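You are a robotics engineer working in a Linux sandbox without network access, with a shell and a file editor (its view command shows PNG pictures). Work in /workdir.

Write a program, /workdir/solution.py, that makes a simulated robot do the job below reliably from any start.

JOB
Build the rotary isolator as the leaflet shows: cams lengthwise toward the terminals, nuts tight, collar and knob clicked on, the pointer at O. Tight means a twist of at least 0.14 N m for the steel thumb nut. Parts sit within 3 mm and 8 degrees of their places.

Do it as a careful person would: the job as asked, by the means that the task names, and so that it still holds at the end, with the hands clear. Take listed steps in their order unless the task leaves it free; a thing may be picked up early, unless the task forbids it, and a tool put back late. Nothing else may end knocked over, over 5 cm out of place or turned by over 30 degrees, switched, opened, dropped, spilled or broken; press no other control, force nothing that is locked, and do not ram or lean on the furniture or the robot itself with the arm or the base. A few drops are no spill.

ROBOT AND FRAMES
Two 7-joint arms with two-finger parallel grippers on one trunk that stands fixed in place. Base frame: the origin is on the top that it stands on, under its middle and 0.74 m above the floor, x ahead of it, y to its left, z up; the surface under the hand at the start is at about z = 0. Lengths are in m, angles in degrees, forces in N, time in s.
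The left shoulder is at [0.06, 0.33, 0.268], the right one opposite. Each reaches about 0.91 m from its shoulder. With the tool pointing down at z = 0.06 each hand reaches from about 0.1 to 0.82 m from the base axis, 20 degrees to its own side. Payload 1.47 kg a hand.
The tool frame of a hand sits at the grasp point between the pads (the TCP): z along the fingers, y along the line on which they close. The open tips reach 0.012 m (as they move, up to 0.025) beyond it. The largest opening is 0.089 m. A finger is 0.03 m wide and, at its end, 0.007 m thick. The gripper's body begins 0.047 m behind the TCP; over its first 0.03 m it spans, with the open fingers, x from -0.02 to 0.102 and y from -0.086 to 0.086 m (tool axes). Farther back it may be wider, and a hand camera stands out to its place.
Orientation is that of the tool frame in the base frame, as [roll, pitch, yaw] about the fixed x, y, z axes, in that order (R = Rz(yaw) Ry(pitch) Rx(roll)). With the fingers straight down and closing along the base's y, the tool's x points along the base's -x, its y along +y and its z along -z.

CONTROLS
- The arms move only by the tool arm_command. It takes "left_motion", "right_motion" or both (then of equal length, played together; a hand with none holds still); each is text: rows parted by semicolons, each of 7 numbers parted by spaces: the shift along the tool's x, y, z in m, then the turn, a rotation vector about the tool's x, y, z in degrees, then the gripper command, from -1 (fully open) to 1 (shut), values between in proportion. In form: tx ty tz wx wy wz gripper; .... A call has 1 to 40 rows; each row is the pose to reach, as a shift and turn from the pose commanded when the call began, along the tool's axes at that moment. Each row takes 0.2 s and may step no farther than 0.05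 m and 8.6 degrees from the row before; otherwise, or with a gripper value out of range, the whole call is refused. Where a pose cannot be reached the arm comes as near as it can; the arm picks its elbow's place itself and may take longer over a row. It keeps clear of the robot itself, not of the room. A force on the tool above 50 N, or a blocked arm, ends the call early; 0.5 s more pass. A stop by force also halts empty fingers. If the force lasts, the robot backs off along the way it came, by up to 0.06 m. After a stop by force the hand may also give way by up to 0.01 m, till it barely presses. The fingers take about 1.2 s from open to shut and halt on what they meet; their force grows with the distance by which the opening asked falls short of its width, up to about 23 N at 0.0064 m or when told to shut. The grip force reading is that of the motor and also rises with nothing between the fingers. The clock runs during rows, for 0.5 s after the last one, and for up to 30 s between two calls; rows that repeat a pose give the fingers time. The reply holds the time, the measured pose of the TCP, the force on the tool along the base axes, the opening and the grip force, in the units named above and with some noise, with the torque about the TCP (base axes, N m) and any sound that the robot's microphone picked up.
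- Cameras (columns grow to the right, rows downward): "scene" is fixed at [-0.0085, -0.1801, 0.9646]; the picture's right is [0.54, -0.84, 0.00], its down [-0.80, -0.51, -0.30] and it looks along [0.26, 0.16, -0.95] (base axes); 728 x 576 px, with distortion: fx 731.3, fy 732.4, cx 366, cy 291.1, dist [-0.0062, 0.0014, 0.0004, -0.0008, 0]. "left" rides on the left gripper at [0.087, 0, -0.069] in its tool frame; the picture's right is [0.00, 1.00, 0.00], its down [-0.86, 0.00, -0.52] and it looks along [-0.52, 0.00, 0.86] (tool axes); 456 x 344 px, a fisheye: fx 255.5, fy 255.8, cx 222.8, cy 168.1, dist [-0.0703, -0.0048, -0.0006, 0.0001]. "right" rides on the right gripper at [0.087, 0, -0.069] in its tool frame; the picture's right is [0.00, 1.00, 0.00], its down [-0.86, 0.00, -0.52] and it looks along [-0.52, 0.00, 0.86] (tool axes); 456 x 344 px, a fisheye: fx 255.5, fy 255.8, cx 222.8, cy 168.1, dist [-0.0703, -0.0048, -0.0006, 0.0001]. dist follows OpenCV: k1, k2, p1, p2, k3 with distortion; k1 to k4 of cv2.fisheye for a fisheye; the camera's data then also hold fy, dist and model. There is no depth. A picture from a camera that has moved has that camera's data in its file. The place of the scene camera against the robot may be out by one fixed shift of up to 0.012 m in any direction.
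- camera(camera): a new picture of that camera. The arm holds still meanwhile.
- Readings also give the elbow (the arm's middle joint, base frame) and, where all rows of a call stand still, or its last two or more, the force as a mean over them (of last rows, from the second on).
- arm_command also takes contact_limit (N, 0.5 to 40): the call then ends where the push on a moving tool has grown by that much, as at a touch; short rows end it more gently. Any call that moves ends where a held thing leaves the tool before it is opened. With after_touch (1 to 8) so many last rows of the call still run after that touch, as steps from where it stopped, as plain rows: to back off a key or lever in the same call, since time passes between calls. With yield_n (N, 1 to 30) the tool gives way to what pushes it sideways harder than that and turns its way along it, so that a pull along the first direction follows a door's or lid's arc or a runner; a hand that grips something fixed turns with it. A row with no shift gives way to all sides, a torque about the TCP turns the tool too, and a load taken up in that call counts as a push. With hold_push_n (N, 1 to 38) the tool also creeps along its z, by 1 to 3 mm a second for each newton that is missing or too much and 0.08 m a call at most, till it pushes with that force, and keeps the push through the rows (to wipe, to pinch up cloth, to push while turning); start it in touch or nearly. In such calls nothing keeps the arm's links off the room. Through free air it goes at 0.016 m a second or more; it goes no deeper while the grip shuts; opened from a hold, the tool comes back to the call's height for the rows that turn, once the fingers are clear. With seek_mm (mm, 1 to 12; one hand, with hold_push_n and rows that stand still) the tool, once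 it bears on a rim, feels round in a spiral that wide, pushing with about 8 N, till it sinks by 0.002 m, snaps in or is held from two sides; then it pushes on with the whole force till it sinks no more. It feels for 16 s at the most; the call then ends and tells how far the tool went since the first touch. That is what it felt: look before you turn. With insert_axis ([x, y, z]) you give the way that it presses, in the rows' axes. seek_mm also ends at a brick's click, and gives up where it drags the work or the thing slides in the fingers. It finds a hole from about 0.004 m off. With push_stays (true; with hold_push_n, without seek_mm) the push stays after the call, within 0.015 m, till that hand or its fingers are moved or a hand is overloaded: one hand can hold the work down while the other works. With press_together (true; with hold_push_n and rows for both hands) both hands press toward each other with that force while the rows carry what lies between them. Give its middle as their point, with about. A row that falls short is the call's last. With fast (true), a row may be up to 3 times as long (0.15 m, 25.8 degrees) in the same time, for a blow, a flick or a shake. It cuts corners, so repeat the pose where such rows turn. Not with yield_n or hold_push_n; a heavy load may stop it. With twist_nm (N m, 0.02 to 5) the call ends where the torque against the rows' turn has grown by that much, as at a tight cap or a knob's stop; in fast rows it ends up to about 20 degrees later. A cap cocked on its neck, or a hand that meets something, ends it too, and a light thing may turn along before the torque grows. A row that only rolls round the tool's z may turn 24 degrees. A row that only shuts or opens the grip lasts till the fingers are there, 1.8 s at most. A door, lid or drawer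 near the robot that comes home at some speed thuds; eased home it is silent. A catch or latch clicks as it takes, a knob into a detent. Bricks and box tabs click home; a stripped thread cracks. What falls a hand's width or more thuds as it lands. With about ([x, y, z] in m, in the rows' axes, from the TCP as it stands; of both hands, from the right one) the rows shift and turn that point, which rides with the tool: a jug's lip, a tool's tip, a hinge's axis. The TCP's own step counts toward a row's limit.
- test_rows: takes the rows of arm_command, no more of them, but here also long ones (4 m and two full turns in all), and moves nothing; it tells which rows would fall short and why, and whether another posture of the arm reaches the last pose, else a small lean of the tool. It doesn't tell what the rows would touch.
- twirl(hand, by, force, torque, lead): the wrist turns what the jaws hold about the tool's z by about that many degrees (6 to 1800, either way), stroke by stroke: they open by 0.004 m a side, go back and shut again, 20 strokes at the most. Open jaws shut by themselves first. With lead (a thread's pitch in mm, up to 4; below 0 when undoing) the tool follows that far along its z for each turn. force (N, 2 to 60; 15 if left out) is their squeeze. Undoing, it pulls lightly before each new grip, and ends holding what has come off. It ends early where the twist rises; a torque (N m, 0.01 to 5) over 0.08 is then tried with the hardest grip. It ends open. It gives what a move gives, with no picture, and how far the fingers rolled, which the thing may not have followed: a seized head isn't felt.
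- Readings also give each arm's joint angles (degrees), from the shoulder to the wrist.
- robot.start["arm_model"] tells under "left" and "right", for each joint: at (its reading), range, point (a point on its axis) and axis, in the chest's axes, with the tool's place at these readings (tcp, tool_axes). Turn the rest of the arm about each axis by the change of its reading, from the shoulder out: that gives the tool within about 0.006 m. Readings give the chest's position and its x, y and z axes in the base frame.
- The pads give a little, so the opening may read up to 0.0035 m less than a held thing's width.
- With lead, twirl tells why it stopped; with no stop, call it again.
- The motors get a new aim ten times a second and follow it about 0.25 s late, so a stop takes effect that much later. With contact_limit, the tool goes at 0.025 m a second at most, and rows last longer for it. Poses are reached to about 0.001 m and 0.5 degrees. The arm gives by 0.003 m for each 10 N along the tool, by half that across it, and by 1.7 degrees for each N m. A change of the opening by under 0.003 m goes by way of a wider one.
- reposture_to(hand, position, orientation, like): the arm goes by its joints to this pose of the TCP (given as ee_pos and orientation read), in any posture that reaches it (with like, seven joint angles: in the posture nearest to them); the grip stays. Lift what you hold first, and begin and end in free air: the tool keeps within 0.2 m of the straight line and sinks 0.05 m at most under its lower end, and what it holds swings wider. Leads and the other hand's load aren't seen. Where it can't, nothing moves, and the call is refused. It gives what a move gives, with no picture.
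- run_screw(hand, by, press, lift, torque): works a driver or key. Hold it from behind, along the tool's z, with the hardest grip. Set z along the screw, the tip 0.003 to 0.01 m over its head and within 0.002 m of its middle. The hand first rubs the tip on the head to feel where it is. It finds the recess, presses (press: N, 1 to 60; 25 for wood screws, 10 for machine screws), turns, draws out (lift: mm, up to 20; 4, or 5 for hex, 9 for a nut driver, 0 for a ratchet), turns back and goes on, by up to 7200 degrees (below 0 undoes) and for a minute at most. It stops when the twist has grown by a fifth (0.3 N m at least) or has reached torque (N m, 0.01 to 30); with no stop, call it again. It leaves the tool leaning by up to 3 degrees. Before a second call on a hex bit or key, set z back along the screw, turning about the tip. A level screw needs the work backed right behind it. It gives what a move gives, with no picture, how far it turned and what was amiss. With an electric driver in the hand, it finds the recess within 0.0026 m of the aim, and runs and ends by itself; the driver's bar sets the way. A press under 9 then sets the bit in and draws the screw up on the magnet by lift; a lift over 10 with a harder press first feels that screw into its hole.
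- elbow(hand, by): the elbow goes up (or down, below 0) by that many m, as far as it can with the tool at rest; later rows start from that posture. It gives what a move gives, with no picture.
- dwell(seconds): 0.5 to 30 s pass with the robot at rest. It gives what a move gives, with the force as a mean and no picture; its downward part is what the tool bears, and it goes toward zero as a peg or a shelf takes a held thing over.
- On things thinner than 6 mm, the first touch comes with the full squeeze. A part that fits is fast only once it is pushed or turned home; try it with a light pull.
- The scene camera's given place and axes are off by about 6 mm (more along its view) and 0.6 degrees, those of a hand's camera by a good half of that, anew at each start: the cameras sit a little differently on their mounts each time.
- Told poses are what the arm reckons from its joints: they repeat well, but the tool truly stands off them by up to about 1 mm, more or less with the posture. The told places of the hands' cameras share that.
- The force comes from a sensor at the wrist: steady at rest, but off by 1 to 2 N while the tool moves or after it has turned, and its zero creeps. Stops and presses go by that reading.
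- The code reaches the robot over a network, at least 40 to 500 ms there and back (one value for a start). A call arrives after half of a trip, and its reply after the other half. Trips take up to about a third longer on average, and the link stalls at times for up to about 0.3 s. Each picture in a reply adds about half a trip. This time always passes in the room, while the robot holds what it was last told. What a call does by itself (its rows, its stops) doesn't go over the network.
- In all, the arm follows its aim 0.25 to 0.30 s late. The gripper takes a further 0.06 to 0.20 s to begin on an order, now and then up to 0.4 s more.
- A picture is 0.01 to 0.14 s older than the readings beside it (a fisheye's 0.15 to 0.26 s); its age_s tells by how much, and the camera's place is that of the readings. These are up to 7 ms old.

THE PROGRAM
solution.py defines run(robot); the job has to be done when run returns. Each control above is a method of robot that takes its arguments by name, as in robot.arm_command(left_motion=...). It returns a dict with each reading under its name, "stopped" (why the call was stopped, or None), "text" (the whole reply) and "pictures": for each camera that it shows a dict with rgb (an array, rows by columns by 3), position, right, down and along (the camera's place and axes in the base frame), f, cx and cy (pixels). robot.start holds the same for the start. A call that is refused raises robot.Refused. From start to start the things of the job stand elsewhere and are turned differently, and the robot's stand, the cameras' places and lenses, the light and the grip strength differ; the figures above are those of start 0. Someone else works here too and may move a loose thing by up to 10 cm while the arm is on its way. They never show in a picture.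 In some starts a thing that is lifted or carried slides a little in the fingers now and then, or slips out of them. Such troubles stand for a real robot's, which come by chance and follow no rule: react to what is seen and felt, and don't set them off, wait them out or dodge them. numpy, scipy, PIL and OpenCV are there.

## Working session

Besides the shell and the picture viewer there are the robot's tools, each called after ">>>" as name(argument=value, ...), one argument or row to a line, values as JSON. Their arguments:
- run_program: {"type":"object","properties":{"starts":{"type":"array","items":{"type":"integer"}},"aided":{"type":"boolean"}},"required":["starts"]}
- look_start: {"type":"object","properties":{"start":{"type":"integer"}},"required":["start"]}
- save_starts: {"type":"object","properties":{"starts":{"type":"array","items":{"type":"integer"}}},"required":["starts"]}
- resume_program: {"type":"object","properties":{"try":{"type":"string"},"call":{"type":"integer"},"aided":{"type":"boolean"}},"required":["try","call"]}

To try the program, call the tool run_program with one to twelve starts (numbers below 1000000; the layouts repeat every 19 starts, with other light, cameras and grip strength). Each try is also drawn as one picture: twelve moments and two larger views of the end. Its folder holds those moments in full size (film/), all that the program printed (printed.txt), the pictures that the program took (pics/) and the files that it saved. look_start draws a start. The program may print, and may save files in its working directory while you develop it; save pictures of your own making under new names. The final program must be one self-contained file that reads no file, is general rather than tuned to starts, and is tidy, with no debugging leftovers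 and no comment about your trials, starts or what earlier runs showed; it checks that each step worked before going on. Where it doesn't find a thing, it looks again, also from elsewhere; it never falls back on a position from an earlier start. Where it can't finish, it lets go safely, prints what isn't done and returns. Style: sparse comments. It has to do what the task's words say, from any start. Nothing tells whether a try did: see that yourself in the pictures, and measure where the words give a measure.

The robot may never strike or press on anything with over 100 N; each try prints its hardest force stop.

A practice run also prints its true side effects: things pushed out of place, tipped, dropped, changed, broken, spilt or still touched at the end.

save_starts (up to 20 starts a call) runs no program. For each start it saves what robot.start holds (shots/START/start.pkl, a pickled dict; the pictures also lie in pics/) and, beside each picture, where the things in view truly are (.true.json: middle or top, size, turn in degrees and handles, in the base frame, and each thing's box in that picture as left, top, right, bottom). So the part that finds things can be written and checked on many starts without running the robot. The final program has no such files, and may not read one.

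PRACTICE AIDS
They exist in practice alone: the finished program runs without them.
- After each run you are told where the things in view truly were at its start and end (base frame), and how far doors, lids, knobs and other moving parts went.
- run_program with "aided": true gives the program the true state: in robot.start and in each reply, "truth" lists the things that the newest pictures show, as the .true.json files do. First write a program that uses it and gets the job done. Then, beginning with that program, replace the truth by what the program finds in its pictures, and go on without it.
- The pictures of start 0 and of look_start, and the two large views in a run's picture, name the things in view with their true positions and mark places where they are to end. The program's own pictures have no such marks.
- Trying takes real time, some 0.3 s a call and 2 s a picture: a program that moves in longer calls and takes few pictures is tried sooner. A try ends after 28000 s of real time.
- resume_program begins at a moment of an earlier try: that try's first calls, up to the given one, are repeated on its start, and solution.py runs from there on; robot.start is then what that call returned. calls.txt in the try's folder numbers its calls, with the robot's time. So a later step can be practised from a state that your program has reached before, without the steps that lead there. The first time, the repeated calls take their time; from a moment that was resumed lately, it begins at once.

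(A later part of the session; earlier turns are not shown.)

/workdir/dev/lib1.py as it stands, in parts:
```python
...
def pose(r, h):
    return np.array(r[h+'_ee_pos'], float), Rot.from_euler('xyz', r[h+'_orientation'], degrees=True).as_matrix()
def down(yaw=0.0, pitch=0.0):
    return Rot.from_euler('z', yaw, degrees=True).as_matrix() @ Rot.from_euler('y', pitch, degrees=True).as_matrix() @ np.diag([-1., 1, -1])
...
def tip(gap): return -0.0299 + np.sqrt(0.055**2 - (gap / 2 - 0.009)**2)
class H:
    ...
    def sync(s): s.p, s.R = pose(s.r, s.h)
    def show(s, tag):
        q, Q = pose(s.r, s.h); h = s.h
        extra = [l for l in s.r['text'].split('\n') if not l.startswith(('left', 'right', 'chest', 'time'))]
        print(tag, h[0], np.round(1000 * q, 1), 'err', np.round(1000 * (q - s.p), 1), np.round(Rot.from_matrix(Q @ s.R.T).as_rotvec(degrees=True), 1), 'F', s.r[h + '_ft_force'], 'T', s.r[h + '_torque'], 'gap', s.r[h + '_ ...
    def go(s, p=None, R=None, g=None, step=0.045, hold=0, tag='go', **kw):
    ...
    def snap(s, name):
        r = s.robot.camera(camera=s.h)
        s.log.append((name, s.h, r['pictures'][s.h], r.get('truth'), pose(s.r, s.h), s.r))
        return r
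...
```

```bash
cd /workdir; grep -v '^go' runs/008_start0/printed.txt | sed 's/the force on the tool changed.*//; s/T \[[^]]*\]//' | cut -c1-170 | head -32; tail -1 runs/008_start0/calls.txt
```

```text
put r [325.1  19.8  50.9] err [ 0.1 -0.2 10.9] [-0.  -0.1  0. ] F [0.1, 0.0, 0.6]  gap 0.0185 22.8 t 185.9 ["stopped in row 18 (right hand): 
   truth [([0.191, -0.058, 0.007], -138.0, 0, [0.0, 0.014], None), ([0.29, -0.19, 0.007], 110.0, 0, [0.0, 0.014], None), ([0.325, 0.02, 0.027], 90.0, 0, [0.02, 0.034], No
up r [326.4  20.4  54. ] err [0. 0. 0.] [0. 0. 0.] F [0.6, -0.3, 5.7]  gap 0.0231 0.0 t 193.5 ["stopped in row 1 (right hand): 
grip brown l [368.4 249.1  24.6] err [-0.6  0.1 -0.5] [ 0.1  0.1 -0.2] F [-0.2, -0.6, -0.4]  gap 0.0 17.8 t 206.1 ['stops so far: 1, the hardest at 50 N']
   truth [([0.38, 0.327, 0.007], 176.0, 0, [0.0, 0.014], None)]
  tol (0, 0) at [17.1 98.7] -> z 108.4 [17.2 98.2] [-1.5, 1.6, 0.1] STOP
  tol (1, 0) at [ 6.4 72.8] -> z 106.9 [ 7.7 71.4] [-0.5, 0.3, -0.3] STOP
  tol (2, 0) at [-1.8 55. ] -> z 104.0 [-2.7 57.3] [-0.4, 2.2, 0.8] STOP
  tol (-1, 0) at [-7.7 44.4] -> z 106.6 [-8.3 44.7] [-0.4, 2.0, 0.3] STOP
  tol (-2, 0) at [-7.1 37.8] -> z 108.4 [-7.6 38.2] [0.0, 4.6, 0.3] STOP
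  tol (0, 1) at [-8.  37.3] -> z 107.3 [-7.6 37.6] [0.1, 3.7, -0.4] STOP
  tol (0, 2) at [-6.9 34.8] -> z 109.3 [-6.6 35.4] [-0.9, 5.3, 2.5] STOP
  tol (0, -1) at [-6.9 33.4] -> z 110.0 [-6.7 33.7] [-0.1, 2.1, 1.2] STOP
  tol (0, -2) at [-6.  31.7] -> z 110.7 [-6.  32.6] [-0.7, 2.3, 0.2] STOP
  tol (0, 0, 2) at [-5.5 30.8] -> z 112.3 [-5.8 31. ] [-1.2, 2.1, 1.6] STOP
  tol (0, 0, -3) at [-5.1 30.5] -> z 113.3 [-5.2 31. ] [-0.7, 1.8, 1.1] STOP
put l [320.5  49.1 112.9] err [-4.5 29.1 77.9] [-0.1  0.3 -0. ] F [-2.6, 3.8, 1.6]  gap 0.0 0.1 t 257.2 ['stops so far: 11, the hardest at 71 N', "stopped in row 2 (left 
   truth [([0.38, 0.327, 0.007], 176.0, 0, [0.0, 0.014], None)]
up l [319.9  49.6 113.1] err [0. 0. 0.] [0. 0. 0.] F [0.7, -0.1, -0.5]  gap 0.0605 0.1 t 261.2 ['stops so far: 11, the hardest at 71 N', "stopped in row 1 (left hand): 
grip cam r [ 287.2 -189.1   32.3] err [0.  0.  0.2] [ 0.  -0.1 -0. ] F [-0.1, 0.2, 0.8]  gap 0.0 17.2 t 272.6 ['stops so far: 12, the hardest at 71 N']
put r [325.3  21.  116.4] err [ 0.3  1.  66.4] [ 0.1  0.2 -0.1] F [0.3, -0.1, 0.2]  gap 0.0 17.0 t 279.3 ['stops so far: 12, the hardest at 71 N', "stopped in row 5 (righ
   truth [([0.191, -0.058, 0.007], -138.0, 0, [0.0, 0.014], None), ([0.281, -0.165, 0.007], 116.0, 0, [0.0, 0.014], None), ([0.325, 0.02, 0.027], 89.0, 0, [0.02, 0.034], 
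up r [323.6  19.1 150. ] err [-1.4 -0.9  0. ] [0. 0. 0.] F [0.0, 0.1, 0.0]  gap 0.024 0.1 t 283.7 ['stops so far: 12, the hardest at 71 N']
grip black l [298.6 155.9  24.4] err [ 1.6  0.9 -0.7] [ 0.1 -0.  -0.6] F [0.1, 0.5, 0.8]  gap 0.0543 22.4 t 297.4 ['stops so far: 12, the hardest at 71 N']
put l [325.   20.9 102.1] err [ 0.   0.9 52.1] [ 0.1 -0.4 -0.8] F [0.3, 0.9, 0.5]  gap 0.0539 22.1 t 304.8 ['stops so far: 12, the hardest at 71 N', "stopped in row 4 (le
   truth [([0.325, 0.019, 0.085], 90.0, 0, [0.078, 0.092], None)]
up l [324.8  19.2 150.9] err [-0.2 -0.8  0.9] [-0.1  0.   0. ] F [-0.1, -0.2, 0.3]  gap 0.0605 0.1 t 309.3 ['stops so far: 12, the hardest at 71 N']
grip cam r [190.2 -58.4  30.7] err [-0.8 -0.4  0.6] [0.2 0.2 0.1] F [0.1, 0.0, 0.5]  gap 0.0185 22.8 t 322.4 ['stops so far: 12, the hardest at 71 N']
put r [324.5  19.8  64.4] err [-0.5 -0.2  4.4] [0.2 0.1 0.2] F [0.2, 0.0, 0.6]  gap 0.0185 22.9 t 331.3 ['stops so far: 12, the hardest at 71 N', "stopped in row 14 (righ
   truth [([0.325, 0.021, 0.041], -90.0, 0, [0.034, 0.048], None), ([0.281, -0.165, 0.007], 116.0, 0, [0.0, 0.014], None), ([0.325, 0.02, 0.027], 89.0, 0, [0.02, 0.034], 
up r [324.5  20.2 150.5] err [-0.5  0.2  0.5] [0. 0. 0.] F [-0.2, -0.2, -0.3]  gap 0.0235 0.1 t 337.4 ['stops so far: 12, the hardest at 71 N']
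grip grey l [419.2  66.2  25.6] err [-1.8 -0.8  0.5] [-0.1 -0.1  0. ] F [-0.1, -0.8, 0.3]  gap 0.0539 22.8 t 352.1 ['stops so far: 12, the hardest at 71 N']
267 369.2 s camera
```

```bash
cd /workdir; cat dev/lib1.py > solution.py; cat >> solution.py <<'E'
def run(robot):
    L = H(robot, 'left'); R = H(robot, 'right')
    L.show = R.show = lambda t: None
    T = robot.start['truth']
    log = [('start', h, robot.start['pictures'][h], T, None, None) for h in ('left', 'right', 'scene')]
    out = []
    for A, s in ((L, 1), (R, -1)):
        O = R if A is L else L
        O.go([0.3, -s * 0.33, 0.33])
        A.go([0.3, s * 0.33, 0.33])
        for p, yaw, pitch in [((0.36, 0.3, 0.22), 20, 10), ((0.34, 0.04, 0.22), 0, 10), ((0.19, 0.13, 0.2), 60, 10)]:
            A.go([p[0], s * p[1], p[2]], down(s * yaw, pitch)); A.snap('survey')
            q, Q = pose(A.r, A.h)
            out.append((A.h[0], int(1000 * np.linalg.norm(q - A.p)), A.r[A.h + '_joint angles'][6]))
            if np.linalg.norm(q - A.p) > 0.003: A.sync()
        A.go([0.3, s * 0.2, 0.25], down(s * 60))
    print(out)
    pickle.dump(log + R.log + L.log, open('log.pkl', 'wb'))
E
```

```text
(no output)
```

>>> run_program(
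  starts=[19,20,21,22,23,24],
  aided=true,
)

```text
start 19: the program ran to its end; ended at 25 s after 18 calls; force stops 0; side effects: none; picture: runs/009_start19/film.png
truly, at the start (base frame, m): square spindle middle [0.415, -0.095, 0.046], turned -90.0 degrees; brown contact wafer middle [0.369, 0.249, 0.007], turned -178.0 degrees; white cam middle [0.191, -0.058, 0.007], turned -138.0 degrees; black contact wafer middle [0.297, 0.155, 0.007], turned 25.0 degrees; white cam middle [0.29, -0.19, 0.007], turned 110.0 degrees; grey contact wafer middle [0.421, 0.067, 0.007], turned -77.0 degrees; white cam middle [0.293, -0.262, 0.007], turned 85.0 degrees; top plate middle [0.089, 0.215, 0.004], turned 91.0 degrees; brass bush middle [0.202, 0.083, 0.008], turned -123.0 degrees; steel thumb nut middle [0.301, -0.089, 0.007], turned -51.0 degrees; steel thumb nut middle [0.242, -0.085, 0.007], turned 40.0 degrees; orange collar middle [0.389, -0.184, 0.011], turned -107.0 degrees; red pointer knob middle [0.365, -0.298, 0.016], turned -79.0 degrees; leaflet middle [0.58, -0.022, 0.133], turned -92.0 degrees; detent hub middle [0.325, 0.02, 0.012], turned to 0.0 degrees (shut 0.0, open 90.0); red lead middle [0.342, -0.38, 0.003]
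truly, at the end (base frame, m): square spindle middle [0.415, -0.095, 0.046], turned -90.0 degrees; brown contact wafer middle [0.369, 0.249, 0.007], turned -178.0 degrees; white cam middle [0.191, -0.058, 0.007], turned -138.0 degrees; black contact wafer middle [0.297, 0.155, 0.007], turned 25.0 degrees; white cam middle [0.29, -0.19, 0.007], turned 110.0 degrees; grey contact wafer middle [0.421, 0.067, 0.007], turned -77.0 degrees; white cam middle [0.293, -0.262, 0.007], turned 85.0 degrees; top plate middle [0.089, 0.215, 0.004], turned 91.0 degrees; brass bush middle [0.202, 0.083, 0.008], turned -123.0 degrees; steel thumb nut middle [0.301, -0.089, 0.007], turned -51.0 degrees; steel thumb nut middle [0.242, -0.085, 0.007], turned 40.0 degrees; orange collar middle [0.389, -0.184, 0.011], turned -107.0 degrees; red pointer knob middle [0.365, -0.298, 0.016], turned -79.0 degrees; red plug middle [0.223, -0.356, 0.006], turned -90.0 degrees; red lead middle [0.342, -0.38, 0.003]; red plug middle [0.223, -0.404, 0.006], turned -90.0 degrees
truly, parts that move: detent hub turns from 0 (shut) to 90 (open) degrees: 0 at the start, 0 to 0 on the way, 0 at the end
[('l', 1, -149.6), ('l', 1, -140.4), ('l', 0, -82.4), ('r', 0, -127.1), ('r', 1, -131.7), ('r', 1, -57.2)]

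start 20: the program ran to its end; ended at 24 s after 18 calls; force stops 0; side effects: none; picture: runs/009_start20/film.png
truly, at the start (base frame, m): square spindle middle [0.415, -0.095, 0.046], turned -90.0 degrees; brown contact wafer middle [0.412, 0.281, 0.007], turned -118.0 degrees; white cam middle [0.17, -0.049, 0.007], turned 155.0 degrees; black contact wafer middle [0.203, 0.313, 0.007], turned 53.0 degrees; white cam middle [0.164, -0.096, 0.007], turned -53.0 degrees; grey contact wafer middle [0.234, -0.012, 0.007], turned -88.0 degrees; white cam middle [0.096, -0.232, 0.007], turned 109.0 degrees; top plate middle [0.425, 0.1, 0.004], turned 155.0 degrees; brass bush middle [0.123, 0.17, 0.008], turned 4.0 degrees; steel thumb nut middle [0.359, -0.159, 0.007], turned 144.0 degrees; steel thumb nut middle [0.428, -0.313, 0.007], turned 103.0 degrees; orange collar middle [0.43, -0.18, 0.011], turned -76.0 degrees; red pointer knob middle [0.297, -0.144, 0.016], turned 14.0 degrees; red lead middle [0.342, -0.38, 0.003]; detent hub middle [0.325, 0.02, 0.012], turned to 0.0 degrees (shut 0.0, open 90.0); red plug middle [0.223, -0.356, 0.006], turned -90.0 degrees
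truly, at the end (base frame, m): square spindle middle [0.415, -0.095, 0.046], turned -90.0 degrees; brown contact wafer middle [0.412, 0.281, 0.007], turned -118.0 degrees; white cam middle [0.17, -0.049, 0.007], turned 155.0 degrees; black contact wafer middle [0.203, 0.313, 0.007], turned 53.0 degrees; white cam middle [0.164, -0.096, 0.007], turned -53.0 degrees; grey contact wafer middle [0.234, -0.012, 0.007], turned -88.0 degrees; white cam middle [0.096, -0.232, 0.007], turned 109.0 degrees; top plate middle [0.425, 0.1, 0.004], turned 155.0 degrees; brass bush middle [0.123, 0.17, 0.008], turned 4.0 degrees; steel thumb nut middle [0.359, -0.159, 0.007], turned 144.0 degrees; steel thumb nut middle [0.428, -0.313, 0.007], turned 103.0 degrees; orange collar middle [0.43, -0.18, 0.011], turned -76.0 degrees; red pointer knob middle [0.297, -0.144, 0.016], turned 14.0 degrees; red plug middle [0.223, -0.356, 0.006], turned -90.0 degrees; red lead middle [0.342, -0.38, 0.003]; detent hub middle [0.325, 0.02, 0.012], turned to 0.0 degrees (shut 0.0, open 90.0)
truly, parts that move: detent hub turns from 0 (shut) to 90 (open) degrees: 0 at the start, 0 to 0 on the way, 0 at the end
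[('l', 1, -148.8), ('l', 1, -139.9), ('l', 1, -80.9), ('r', 0, -128.3), ('r', 1, -132.7), ('r', 0, -58.6)]

start 21: the program ran to its end; ended at 29 s after 18 calls; force stops 0; side effects: none; picture: runs/009_start21/film.png
truly, at the start (base frame, m): square spindle middle [0.415, 0.005, 0.046], turned -90.0 degrees; brown contact wafer middle [0.434, 0.337, 0.007], turned -3.0 degrees; white cam middle [0.311, -0.057, 0.007], turned -70.0 degrees; black contact wafer middle [0.183, 0.244, 0.007], turned -7.0 degrees; white cam middle [0.242, 0.001, 0.007], turned -73.0 degrees; grey contact wafer middle [0.448, 0.105, 0.007], turned -95.0 degrees; white cam middle [0.207, -0.116, 0.007], turned -143.0 degrees; top plate middle [0.188, 0.127, 0.004], turned 101.0 degrees; brass bush middle [0.099, 0.032, 0.008], turned 171.0 degrees; steel thumb nut middle [0.352, 0.016, 0.007], turned 64.0 degrees; steel thumb nut middle [0.314, -0.186, 0.007], turned -121.0 degrees; orange collar middle [0.411, -0.065, 0.011], turned -148.0 degrees; red pointer knob middle [0.389, -0.156, 0.016], turned -53.0 degrees; detent hub middle [0.325, 0.12, 0.012], turned to 0.0 degrees (shut 0.0, open 90.0); leaflet middle [0.61, 0.031, 0.133], turned -91.0 degrees; red lead middle [0.342, -0.28, 0.003]
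truly, at the end (base frame, m): square spindle middle [0.415, 0.005, 0.046], turned -90.0 degrees; brown contact wafer middle [0.434, 0.337, 0.007], turned -3.0 degrees; white cam middle [0.311, -0.057, 0.007], turned -70.0 degrees; black contact wafer middle [0.183, 0.244, 0.007], turned -7.0 degrees; white cam middle [0.242, 0.001, 0.007], turned -73.0 degrees; grey contact wafer middle [0.448, 0.105, 0.007], turned -95.0 degrees; white cam middle [0.207, -0.116, 0.007], turned -143.0 degrees; top plate middle [0.188, 0.127, 0.004], turned 101.0 degrees; brass bush middle [0.099, 0.032, 0.008], turned 171.0 degrees; steel thumb nut middle [0.352, 0.016, 0.007], turned 64.0 degrees; steel thumb nut middle [0.314, -0.186, 0.007], turned -121.0 degrees; orange collar middle [0.411, -0.065, 0.011], turned -148.0 degrees; red pointer knob middle [0.389, -0.156, 0.016], turned -53.0 degrees; red plug middle [0.223, -0.256, 0.006], turned -90.0 degrees; red lead middle [0.342, -0.28, 0.003]; red plug middle [0.223, -0.304, 0.006], turned -90.0 degrees
truly, parts that move: detent hub turns from 0 (shut) to 90 (open) degrees: 0 at the start, 0 to 0 on the way, 0 at the end
[('l', 0, -141.8), ('l', 1, -138.5), ('l', 0, -72.1), ('r', 0, -142.8), ('r', 1, -138.8), ('r', 0, -72.9)]

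start 22: the program ran to its end; ended at 26 s after 18 calls; force stops 0; side effects: none; picture: runs/009_start22/film.png
truly, at the start (base frame, m): square spindle middle [0.415, 0.005, 0.046], turned -90.0 degrees; brown contact wafer middle [0.325, 0.426, 0.007], turned 120.0 degrees; white cam middle [0.261, 0.016, 0.007], turned -51.0 degrees; black contact wafer middle [0.19, 0.111, 0.007], turned 24.0 degrees; white cam middle [0.228, -0.061, 0.007], turned -139.0 degrees; grey contact wafer middle [0.257, 0.255, 0.007], turned -75.0 degrees; white cam middle [0.074, -0.075, 0.007], turned 113.0 degrees; top plate middle [0.439, 0.195, 0.004], turned 91.0 degrees; brass bush middle [0.11, 0.209, 0.008], turned -104.0 degrees; steel thumb nut middle [0.395, 0.051, 0.007], turned 176.0 degrees; steel thumb nut middle [0.274, -0.195, 0.007], turned 119.0 degrees; orange collar middle [0.407, -0.074, 0.011], turned -7.0 degrees; red pointer knob middle [0.392, -0.207, 0.016], turned 0.0 degrees; detent hub middle [0.325, 0.12, 0.012], turned to 0.0 degrees (shut 0.0, open 90.0); leaflet middle [0.607, 0.057, 0.133], turned -87.0 degrees; red lead middle [0.342, -0.28, 0.003]
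truly, at the end (base frame, m): square spindle middle [0.415, 0.005, 0.046], turned -90.0 degrees; brown contact wafer middle [0.325, 0.426, 0.007], turned 120.0 degrees; white cam middle [0.261, 0.016, 0.007], turned -51.0 degrees; black contact wafer middle [0.19, 0.111, 0.007], turned 24.0 degrees; white cam middle [0.228, -0.061, 0.007], turned -139.0 degrees; grey contact wafer middle [0.257, 0.255, 0.007], turned -75.0 degrees; white cam middle [0.074, -0.075, 0.007], turned 113.0 degrees; top plate middle [0.439, 0.195, 0.004], turned 91.0 degrees; brass bush middle [0.11, 0.209, 0.008], turned -104.0 degrees; steel thumb nut middle [0.395, 0.051, 0.007], turned 176.0 degrees; steel thumb nut middle [0.274, -0.195, 0.007], turned 119.0 degrees; orange collar middle [0.407, -0.074, 0.011], turned -7.0 degrees; red pointer knob middle [0.392, -0.207, 0.016], turned 0.0 degrees; red plug middle [0.223, -0.256, 0.006], turned -90.0 degrees; red lead middle [0.342, -0.28, 0.003]; red plug middle [0.223, -0.304, 0.006], turned -90.0 degrees
truly, parts that move: detent hub turns from 0 (shut) to 90 (open) degrees: 0 at the start, 0 to 0 on the way, 0 at the end
[('l', 1, -132.9), ('l', 1, -135.6), ('l', 0, -63.2), ('r', 1, -139.9), ('r', 1, -138.3), ('r', 0, -70.1)]

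start 23: the program ran to its end; ended at 29 s after 18 calls; force stops 0; side effects: none; picture: runs/009_start23/film.png
truly, at the start (base frame, m): square spindle middle [0.415, -0.145, 0.046], turned -90.0 degrees; brown contact wafer middle [0.341, 0.168, 0.007], turned 68.0 degrees; white cam middle [0.35, -0.175, 0.007], turned -97.0 degrees; black contact wafer middle [0.16, 0.155, 0.007], turned 33.0 degrees; white cam middle [0.185, -0.135, 0.007], turned -107.0 degrees; grey contact wafer middle [0.154, 0.008, 0.007], turned -9.0 degrees; white cam middle [0.126, -0.187, 0.007], turned -112.0 degrees; top plate middle [0.433, -0.028, 0.004], turned 85.0 degrees; brass bush middle [0.156, -0.06, 0.008], turned -93.0 degrees; steel thumb nut middle [0.269, -0.165, 0.007], turned -101.0 degrees; steel thumb nut middle [0.129, -0.239, 0.007], turned 58.0 degrees; orange collar middle [0.36, -0.286, 0.011], turned 178.0 degrees; red pointer knob middle [0.361, -0.361, 0.016], turned 122.0 degrees; leaflet middle [0.592, -0.058, 0.133], turned -92.0 degrees; detent hub middle [0.325, -0.03, 0.012], turned to 0.0 degrees (shut 0.0, open 90.0); red lead middle [0.342, -0.43, 0.003]
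truly, at the end (base frame, m): square spindle middle [0.415, -0.145, 0.046], turned -90.0 degrees; brown contact wafer middle [0.341, 0.168, 0.007], turned 68.0 degrees; white cam middle [0.35, -0.175, 0.007], turned -97.0 degrees; black contact wafer middle [0.16, 0.155, 0.007], turned 33.0 degrees; white cam middle [0.185, -0.135, 0.007], turned -107.0 degrees; grey contact wafer middle [0.154, 0.008, 0.007], turned -9.0 degrees; white cam middle [0.126, -0.187, 0.007], turned -112.0 degrees; top plate middle [0.433, -0.028, 0.004], turned 85.0 degrees; brass bush middle [0.156, -0.06, 0.008], turned -93.0 degrees; steel thumb nut middle [0.269, -0.165, 0.007], turned -101.0 degrees; steel thumb nut middle [0.129, -0.239, 0.007], turned 58.0 degrees; orange collar middle [0.36, -0.286, 0.011], turned 178.0 degrees; red pointer knob middle [0.361, -0.361, 0.016], turned 122.0 degrees; detent hub middle [0.325, -0.03, 0.012], turned to 0.0 degrees (shut 0.0, open 90.0); leaflet middle [0.592, -0.058, 0.133], turned -92.0 degrees; red plug middle [0.223, -0.406, 0.006], turned -90.0 degrees
truly, parts that move: detent hub turns from 0 (shut) to 90 (open) degrees: 0 at the start, 0 to 0 on the way, 0 at the end
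[('l', 0, -150.0), ('l', 1, -140.6), ('l', 1, -82.4), ('r', 0, 167.9), ('r', 0, 162.2), ('r', 175, 162.1)]

start 24: the program ran to its end; ended at 24 s after 18 calls; force stops 0; side effects: none; picture: runs/009_start24/film.png
truly, at the start (base frame, m): square spindle middle [0.415, -0.195, 0.046], turned -90.0 degrees; brown contact wafer middle [0.414, 0.11, 0.007], turned 122.0 degrees; white cam middle [0.184, -0.28, 0.007], turned -145.0 degrees; black contact wafer middle [0.152, 0.183, 0.007], turned 72.0 degrees; white cam middle [0.158, -0.204, 0.007], turned 43.0 degrees; grey contact wafer middle [0.427, -0.025, 0.007], turned -172.0 degrees; white cam middle [0.181, -0.342, 0.007], turned 118.0 degrees; top plate middle [0.232, 0.047, 0.004], turned -161.0 degrees; brass bush middle [0.277, 0.119, 0.008], turned -32.0 degrees; steel thumb nut middle [0.294, -0.262, 0.007], turned -135.0 degrees; steel thumb nut middle [0.363, -0.268, 0.007], turned -17.0 degrees; orange collar middle [0.452, -0.273, 0.011], turned 30.0 degrees; red pointer knob middle [0.5, -0.417, 0.016], turned 145.0 degrees; red lead middle [0.342, -0.48, 0.003]; yellow lead middle [0.342, -0.578, 0.003]; red plug middle [0.223, -0.504, 0.006], turned -90.0 degrees
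truly, at the end (base frame, m): square spindle middle [0.415, -0.195, 0.046], turned -90.0 degrees; brown contact wafer middle [0.414, 0.11, 0.007], turned 122.0 degrees; white cam middle [0.184, -0.28, 0.007], turned -145.0 degrees; black contact wafer middle [0.152, 0.183, 0.007], turned 72.0 degrees; white cam middle [0.158, -0.204, 0.007], turned 43.0 degrees; grey contact wafer middle [0.427, -0.025, 0.007], turned -172.0 degrees; white cam middle [0.181, -0.342, 0.007], turned 118.0 degrees; top plate middle [0.232, 0.047, 0.004], turned -161.0 degrees; brass bush middle [0.277, 0.119, 0.008], turned -32.0 degrees; steel thumb nut middle [0.294, -0.262, 0.007], turned -135.0 degrees; steel thumb nut middle [0.363, -0.268, 0.007], turned -17.0 degrees; orange collar middle [0.452, -0.273, 0.011], turned 30.0 degrees; red pointer knob middle [0.5, -0.417, 0.016], turned 145.0 degrees; detent hub middle [0.325, -0.08, 0.012], turned to 0.0 degrees (shut 0.0, open 90.0); leaflet middle [0.614, -0.097, 0.133], turned -88.0 degrees; red plug middle [0.223, -0.456, 0.006], turned -90.0 degrees
truly, parts that move: detent hub turns from 0 (shut) to 90 (open) degrees: 0 at the start, 0 to 0 on the way, 0 at the end
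[('l', 0, -149.4), ('l', 1, -140.1), ('l', 0, -81.9), ('r', 0, 167.5), ('r', 1, 161.9), ('r', 171, 162.9)]
```

```bash
cd /workdir; ls runs
```

```text
002_start0
003_start0
004_start0
005_start0
006_start0
007_start0
008_start0
009_start19
009_start20
009_start21
009_start22
009_start23
009_start24
```

```bash
cd /workdir
python3 -c "
import pickle
for s in range(19):
    d=pickle.load(open(f'shots/{s}/start.pkl','rb'))
    print(s, d['left_ee_pos'], d['left_orientation'][2], [round(a) for a in d['left_joint angles']], d['right_ee_pos'], d['right_orientation'][2], [round(a) for a in d['right_joint angles']], d['pictures']['left']['f'], d['pictures']['left']['rgb'].shape[1], d['pictures']['left']['age_s'])
"; python3 -c "
import cv2,pickle,numpy as np
rows=[]
for s in (20,21,22):
    L=pickle.load(open(f'runs/009_start{s}/log.pkl','rb'))
    rows.append(np.hstack([L[i][2]['rgb'][::-1,::-1,::-1] for i in (6,7,8,3)]))
cv2.imwrite('v/a.png',np.vstack(rows))
"
```

```text
0 [0.3889, 0.0475, 0.3137] -179.9 [33, -9, 7, 112, 1, 76, -140] [0.3545, -0.2974, 0.3526] -179.9 [73, -53, -38, 125, -30, 100, -138] 255.5 456 0.25
1 [0.317, 0.043, 0.3795] 179.9 [41, -17, 6, 110, 2, 88, -134] [0.4189, -0.2586, 0.2894] 179.9 [86, -47, -54, 126, -36, 87, -135] 255.5 456 0.183
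2 [0.4173, 0.2001, 0.2754] 180.0 [38, -20, -16, 128, -6, 71, -155] [0.366, -0.1383, 0.3592] -179.8 [58, -24, -20, 117, -8, 86, -140] 255.5 456 0.193
3 [0.3717, 0.125, 0.3102] -179.9 [61, -23, -23, 124, -9, 77, -138] [0.4397, -0.1435, 0.2871] -179.9 [83, -18, -50, 118, -14, 74, -142] 255.5 456 0.232
4 [0.3888, -0.0423, 0.311] -180.0 [44, 3, 4, 99, 0, 77, -131] [0.3399, -0.3143, 0.3528] 180.0 [65, -54, -35, 128, -28, 99, -142] 255.5 456 0.244
5 [0.3864, -0.0642, 0.3228] -179.9 [45, 6, 6, 94, -1, 80, -129] [0.3654, -0.5276, 0.2882] 180.0 [-57, -24, 20, 129, 8, 74, 139] 255.5 456 0.214
6 [0.4926, 0.0158, 0.3494] 179.9 [19, 13, 20, 82, -4, 86, -141] [0.3598, -0.4509, 0.3734] 180.0 [-55, -33, 23, 120, 12, 91, 145] 255.5 456 0.254
7 [0.318, 0.0396, 0.3663] -180.0 [43, -17, 4, 112, 1, 85, -133] [0.335, -0.2018, 0.3644] -179.9 [63, -38, -25, 124, -15, 91, -138] 255.5 456 0.194
8 [0.4623, -0.0083, 0.3427] 179.9 [31, 10, 10, 86, -2, 84, -139] [0.4134, -0.4218, 0.3046] 180.0 [-61, -29, 37, 126, 17, 79, 149] 255.5 456 0.206
9 [0.3859, 0.0663, 0.2946] -180.0 [40, -12, -1, 118, 0, 73, -141] [0.3648, -0.2846, 0.3316] -180.0 [71, -49, -39, 128, -29, 94, -139] 255.5 456 0.196
10 [0.4617, -0.0244, 0.3411] -179.9 [33, 12, 10, 84, -2, 84, -137] [0.3435, -0.4127, 0.3504] -180.0 [-46, -38, 20, 128, 12, 89, 150] 255.5 456 0.172
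11 [0.4267, 0.1794, 0.2805] 180.0 [39, -16, -15, 124, -4, 71, -154] [0.4043, -0.2255, 0.298] 179.9 [78, -37, -46, 127, -26, 82, -138] 255.5 456 0.215
12 [0.3888, 0.0463, 0.3132] -180.0 [32, -9, 8, 112, 1, 76, -140] [0.3403, -0.3139, 0.3408] 180.0 [66, -54, -36, 130, -29, 98, -142] 255.5 456 0.226
13 [0.4621, 0.0313, 0.3218] -179.9 [24, 4, 13, 96, -1, 79, -142] [0.3932, -0.2441, 0.3095] -179.9 [75, -41, -44, 127, -27, 86, -139] 255.5 456 0.188
14 [0.3831, 0.0818, 0.3312] -179.9 [42, -14, -4, 114, -1, 79, -142] [0.3429, -0.3113, 0.3373] -179.9 [66, -54, -36, 130, -29, 97, -141] 255.5 456 0.158
15 [0.4631, -0.0059, 0.3685] -179.9 [32, 10, 10, 81, -2, 89, -139] [0.3391, -0.421, 0.3646] 180.0 [-48, -38, 20, 126, 12, 91, 148] 255.5 456 0.228
16 [0.4003, 0.2325, 0.303] -180.0 [69, -35, -41, 127, -22, 81, -142] [0.3644, -0.1435, 0.3744] 180.0 [59, -25, -21, 115, -8, 88, -140] 255.5 456 0.216
17 [0.463, 0.0056, 0.2943] -180.0 [26, 8, 14, 97, -2, 76, -140] [0.3594, -0.3408, 0.3337] -180.0 [-53, -45, 33, 130, 23, 90, 152] 255.5 456 0.225
18 [0.3702, 0.1286, 0.3025] 180.0 [61, -23, -23, 126, -9, 76, -138] [0.422, -0.1905, 0.2963] 180.0 [81, -29, -48, 123, -22, 79, -139] 255.5 456 0.21
```

View /workdir/v/a.png

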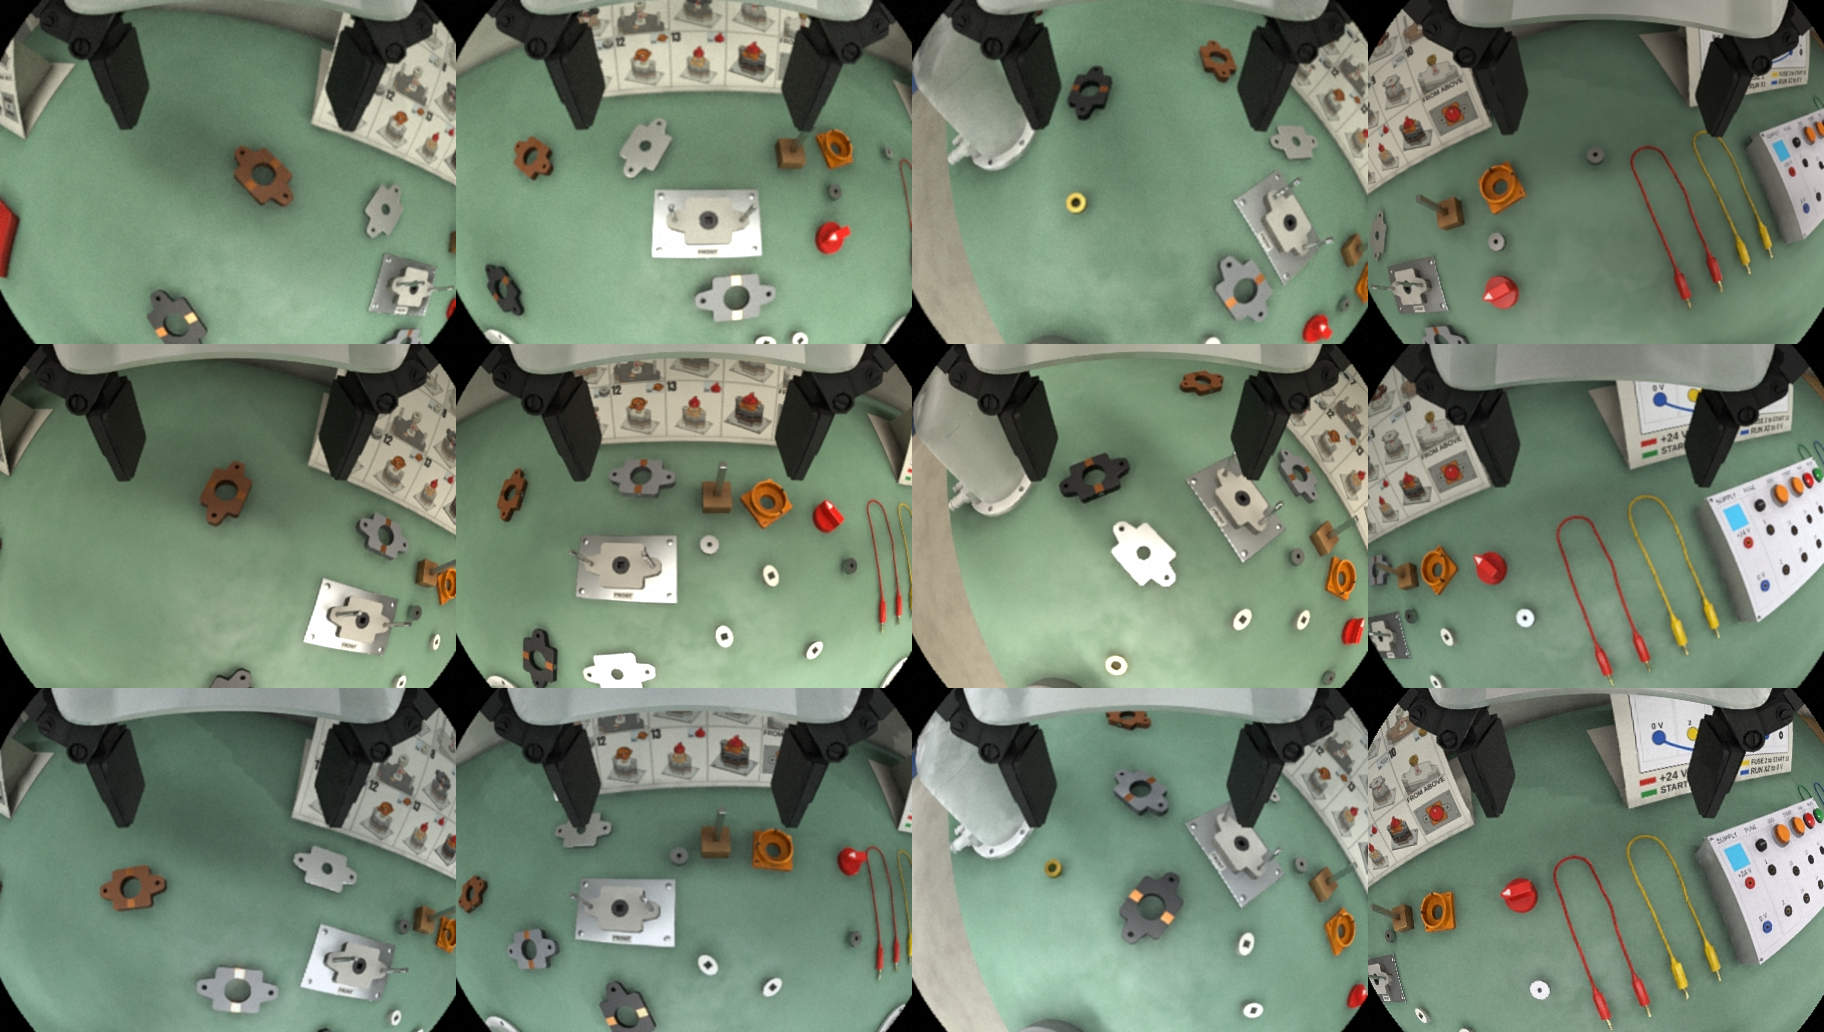

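```bash
cd /workdir; python3 - <<'E' > /tmp/cases.txt
import json, numpy as np
C=[]
for s in range(19):
    seen={}
    for c in ['scene','left','right']:
        for t in json.load(open(f'/workdir/shots/{s}/pics/000_{c}.true.json'))['things']:
            seen[(t['name'],tuple(t['centre']))]=t
    for (n,c),t in seen.items():
        if n.split()[-1] in ('wafer','cam','plate','bush','nut','collar','knob'):
            d=min(np.hypot(c[0]-.06,abs(c[1])-.33)-.16,np.hypot(c[0],c[1])-.135)
            if d<0: C.append((s,n.split()[-1],c[0],c[1],t['yaw']+(90 if 'cam' in n else 0)))
print('CASES =',C)
E
cat dev/lib1.py /tmp/cases.txt > solution.py; cat >> solution.py <<'E'
def run(robot):
    L = H(robot, 'left'); R = H(robot, 'right')
    for A, s in ((R, -1), (L, 1)):
        e = Rot.from_matrix(down(s * 110)).as_euler('xyz', degrees=True)
        A.r = robot.reposture_to(hand=A.h, position=[0.28, s * 0.42, 0.28], orientation=[float(v) for v in e], like=[-22, -30, 0, 135, 0, 75, -92])
        A.sync(); A.show('home'); print(A.r[A.h + '_joint angles'])
    for st, n, x, y, yaw in CASES:
        out = []
        for A, s in ((L, 1), (R, -1)):
            az = np.degrees(np.arctan2(y - s * .33, x - .06))
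            for k in (0, 180):
                psi = (yaw + k - az) % 360 + az - (360 if s < 0 else 0)
                via = np.array([0.27, s * 0.3 if abs(y) > .2 and y * s > 0 else 0.6 * y, 0.14]); t = np.array([x, y, 0.14])
                if np.hypot(x - .06, y - s * .33) < 0.2 : via[:2] = np.array([.06, s * .33]) + 0.24 * np.array([np.cos(np.radians(az + 10 * s)), np.sin(np.radians(az + 10 * s))])
                W = [(via, (s * 110 + psi) / 2), (via, psi), (t, psi), (t - [0, 0, 0.113], psi), (t, psi), (via, psi), (np.array([.3, .02, .14]), (psi + s * 90) / 2), (np.array([.3, .02, .14]), s * 90)]
                rows = ';'.join(' '.join('%.4f' % v for v in [*(A.R.T @ (p - A.p)), *Rot.from_matrix(A.R.T @ down(a)).as_rotvec(degrees=True), -0.5 if n in ('wafer', 'plate') else 0.2]) for p, a in W)
                r = robot.test_rows(**{A.h + '_motion': rows})
                tx = r['text']
                out.append('%s%4d %s' % (A.h[0], psi, 'ok' if 'short' not in tx else tx[tx.index('(row') + 5:][:1] + ('B' if 'body' in tx else 'J' if 'joint' in tx else '?') + tx.split('short by ')[1][:5]))
                if 'short' in tx and 'body' not in tx and 'joint' not in tx: print(tx)
        print(st, n, x, y, out)
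E
```

```text
(no output)
```

>>> run_program(
  starts=[5],
)

```text
start 5: the program ran to its end; ended at 15 s after 118 calls; force stops 0; side effects: none; picture: runs/010_start5/film.png
truly, at the start (base frame, m): square spindle middle [0.415, -0.195, 0.046], turned -90.0 degrees; brown contact wafer middle [0.414, 0.11, 0.007], turned 122.0 degrees; white cam middle [0.184, -0.28, 0.007], turned -145.0 degrees; black contact wafer middle [0.152, 0.183, 0.007], turned 72.0 degrees; white cam middle [0.158, -0.204, 0.007], turned 43.0 degrees; grey contact wafer middle [0.427, -0.025, 0.007], turned -172.0 degrees; white cam middle [0.181, -0.342, 0.007], turned 118.0 degrees; top plate middle [0.232, 0.047, 0.004], turned -161.0 degrees; brass bush middle [0.277, 0.119, 0.008], turned -32.0 degrees; steel thumb nut middle [0.294, -0.262, 0.007], turned -135.0 degrees; steel thumb nut middle [0.363, -0.268, 0.007], turned -17.0 degrees; orange collar middle [0.452, -0.273, 0.011], turned 30.0 degrees; red pointer knob middle [0.5, -0.417, 0.016], turned 145.0 degrees; red lead middle [0.342, -0.48, 0.003]; yellow lead middle [0.342, -0.578, 0.003]; red plug middle [0.223, -0.504, 0.006], turned -90.0 degrees
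truly, at the end (base frame, m): square spindle middle [0.415, -0.195, 0.046], turned -90.0 degrees; brown contact wafer middle [0.414, 0.11, 0.007], turned 122.0 degrees; white cam middle [0.184, -0.28, 0.007], turned -145.0 degrees; black contact wafer middle [0.152, 0.183, 0.007], turned 72.0 degrees; white cam middle [0.158, -0.204, 0.007], turned 43.0 degrees; grey contact wafer middle [0.427, -0.025, 0.007], turned -172.0 degrees; white cam middle [0.181, -0.342, 0.007], turned 118.0 degrees; top plate middle [0.232, 0.047, 0.004], turned -161.0 degrees; brass bush middle [0.277, 0.119, 0.008], turned -32.0 degrees; steel thumb nut middle [0.294, -0.262, 0.007], turned -135.0 degrees; steel thumb nut middle [0.363, -0.268, 0.007], turned -17.0 degrees; orange collar middle [0.452, -0.273, 0.011], turned 30.0 degrees; red pointer knob middle [0.5, -0.417, 0.016], turned 145.0 degrees; red plug middle [0.223, -0.456, 0.006], turned -90.0 degrees; red plug middle [0.223, -0.504, 0.006], turned -90.0 degrees; red lead middle [0.342, -0.48, 0.003]
.021 m and 0.0 degrees; another posture of the arm reaches the last pose)
12 wafer 0.172 0.237 ['l 289 4J0.095', 'l 109 4J0.064', 'r -71 3?0.024', 'r-251 3?0.021']
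right hand would fall short: row 3, 4, 5, 6 (row 3: the arm would meet the other arm; short by 0.189 m and 0.0 degrees; another posture of the arm reaches the last pose)
right hand would fall short: row 3, 4, 5, 6 (row 3: the arm would meet the other arm; short by 0.148 m and 0.0 degrees; another posture of the arm reaches the last pose)
13 wafer 0.026 0.217 ['l -47 1B0.296', 'l 133 3B0.06 ', 'r -47 3?0.189', 'r-227 3?0.148']
13 cam 0.132 -0.018 ['l 276 ok', 'l  96 ok', 'r -84 ok', 'r-264 ok']
15 cam 0.093 -0.066 ['l 182 ok', 'l   2 ok', 'r-178 ok', 'r   2 ok']
left hand would fall short: row 3, 4, 5, 6 (row 3: the arm would meet the other arm; short by 0.063 m and 0.0 degrees; another posture of the arm reaches the last pose)
left hand would fall short: row 3, 4, 5 (row 3: the arm would meet the other arm; short by 0.029 m and 0.0 degrees; another posture of the arm reaches the last pose)
15 nut 0.179 -0.225 ['l  17 3?0.063', 'l 197 3?0.029', 'r  17 4J0.093', 'r-163 4J0.039']
16 cam 0.117 -0.019 ['l  51 ok', 'l 231 ok', 'r  51 ok', 'r-129 ok']
right hand would fall short: row 3, 4, 5 (row 3: the arm would meet the other arm; short by 0.02 m and 0.0 degrees; another posture of the arm reaches the last pose)
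right hand would fall short: row 3, 4, 5, 6 (row 3: the arm would meet the other arm; short by 0.068 m and 0.0 degrees; another posture of the arm reaches the last pose)
16 wafer 0.188 0.269 ['l 182 4J0.067', 'l   2 3B0.011', 'r-178 3?0.02 ', 'r   2 3?0.068']
right hand would fall short: row 3, 4, 5 (row 3: the arm would meet the other arm; short by 0.042 m and 0.0 degrees; another posture of the arm reaches the last pose)
right hand would fall short: row 3, 4, 5, 6 (row 3: the arm would meet the other arm; short by 0.044 m and 0.0 degrees; another posture of the arm reaches the last pose)
17 wafer 0.136 0.21 ['l 230 3B0.007', 'l  50 3B0.004', 'r-130 3?0.042', 'r  50 3?0.044']
right hand would fall short: row 3, 4, 5 (row 3: the arm would meet the other arm; short by 0.032 m and 0.0 degrees; another posture of the arm reaches the last pose)
right hand would fall short: row 3, 4, 5 (row 3: the arm would meet the other arm; short by 0.039 m and 0.0 degrees; another posture of the arm reaches the last pose)
18 bush 0.166 0.228 ['l 186 4J0.062', 'l   6 4J0.062', 'r-174 3?0.032', 'r   6 3?0.039']
```

```bash
cd /workdir; cat runs/010_start5/printed.txt | cut -c1-170 | head -8
```

```text
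home r [ 280.4 -419.8  279.8] err [0. 0. 0.] [0. 0. 0.] F [0.0, -0.1, -0.3] T [0.05, -0.04, 0.02] gap 0.0889 0.0 t 5.2 
[-21.5, -49.5, -0.4, 147.6, -0.4, 81.7, -91.9]
home l [279.2 420.4 279.9] err [0. 0. 0.] [0. 0. 0.] F [1.0, -0.7, 1.9] T [0.1, 0.15, 0.0] gap 0.0889 0.1 t 7.3 
[-21.9, -49.7, -0.4, 147.7, -0.2, 81.8, -91.9]
right hand would fall short: row 3, 4, 5, 6 (row 3: the arm would meet the other arm; short by 0.079 m and 0.0 degrees; another posture of the arm reaches the last pose)
right hand would fall short: row 3, 4, 5, 6 (row 3: the arm would meet the other arm; short by 0.08 m and 0.0 degrees; another posture of the arm reaches the last pose)
0 plate 0.089 0.215 ['l  91 3B0.011', 'l 271 3B0.061', 'r-269 3?0.079', 'r -89 3?0.08 ']
right hand would fall short: row 4, 5 (row 4: the arm would meet the other arm; short by 0.055 m and 0.0 degrees; another posture of the arm reaches the last pose)
```

```bash
cd /workdir; grep -E '^[0-9]' runs/010_start5/printed.txt | tr -d "'[]"
```

```text
0 plate 0.089 0.215 l  91 3B0.011, l 271 3B0.061, r-269 3?0.079, r -89 3?0.08 
1 wafer 0.203 0.313 l  53 4J0.066, l 233 4J0.066, r  53 4?0.055, r-127 4B0.015
1 cam 0.096 -0.232 l 199 3?0.1 m, l  19 3?0.131, r-161 3B0.023, r  19 3B0.02 
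2 wafer 0.183 0.244 l  -7 4B0.1 m, l 173 4J0.057, r  -7 3?0.064, r-187 3?0.022
2 bush 0.099 0.032 l 171 ok, l  -9 ok, r-189 ok, r  -9 ok
3 cam 0.074 -0.075 l 203 4B0.035, l  23 4B0.034, r-157 4B0.033, r  23 4B0.033
3 bush 0.11 0.209 l 256 3B0.01 , l  75 4J0.082, r-104 3?0.065, r  76 3?0.062
4 cam 0.126 -0.187 l -22 3?0.037, l 158 3?0.034, r -22 4J0.044, r-202 4J0.044
4 nut 0.129 -0.239 l  58 3?0.084, l 238 3?0.073, r-302 3B0.055, r-122 3B0.032
5 cam 0.184 -0.28 l -55 3?0.021, l 125 3?0.021, r -55 3B0.02 , r-235 3B0.031
5 cam 0.158 -0.204 l 133 3?0.022, l -47 3?0.025, r-227 4J0.038, r -47 4J0.038
5 cam 0.181 -0.342 l 208 4?0.102, l  27 3?0.073, r-152 4B0.113, r-332 3B0.009
6 wafer 0.101 0.214 l  57 4B0.113, l 237 3B0.004, r  57 3?0.073, r-123 3?0.072
6 cam 0.083 -0.089 l -44 4B0.027, l 136 ok, r -44 4B0.019, r-224 ok
6 nut 0.206 -0.271 l -44 4B0.009, l 136 4B0.009, r -44 4J0.044, r-224 4J0.044
7 cam 0.121 -0.244 l 190 3?0.085, l  10 3?0.11 , r-170 3B0.023, r  10 3B0.019
9 wafer 0.073 0.199 l -58 3B0.026, l 122 4J0.082, r -58 3?0.131, r-238 3?0.092
9 cam 0.102 -0.041 l 123 ok, l -56 ok, r-236 ok, r -56 ok
11 wafer 0.121 0.215 l 287 3B0.036, l 107 4B0.111, r -73 3?0.06 , r-253 3?0.06 
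11 cam 0.153 -0.202 l 272 3?0.024, l  91 3?0.027, r -88 4J0.039, r-268 4J0.076
12 wafer 0.172 0.237 l 289 4J0.095, l 109 4J0.064, r -71 3?0.024, r-251 3?0.021
13 wafer 0.026 0.217 l -47 1B0.296, l 133 3B0.06 , r -47 3?0.189, r-227 3?0.148
13 cam 0.132 -0.018 l 276 ok, l  96 ok, r -84 ok, r-264 ok
15 cam 0.093 -0.066 l 182 ok, l   2 ok, r-178 ok, r   2 ok
15 nut 0.179 -0.225 l  17 3?0.063, l 197 3?0.029, r  17 4J0.093, r-163 4J0.039
16 cam 0.117 -0.019 l  51 ok, l 231 ok, r  51 ok, r-129 ok
16 wafer 0.188 0.269 l 182 4J0.067, l   2 3B0.011, r-178 3?0.02 , r   2 3?0.068
17 wafer 0.136 0.21 l 230 3B0.007, l  50 3B0.004, r-130 3?0.042, r  50 3?0.044
18 bush 0.166 0.228 l 186 4J0.062, l   6 4J0.062, r-174 3?0.032, r   6 3?0.039
```

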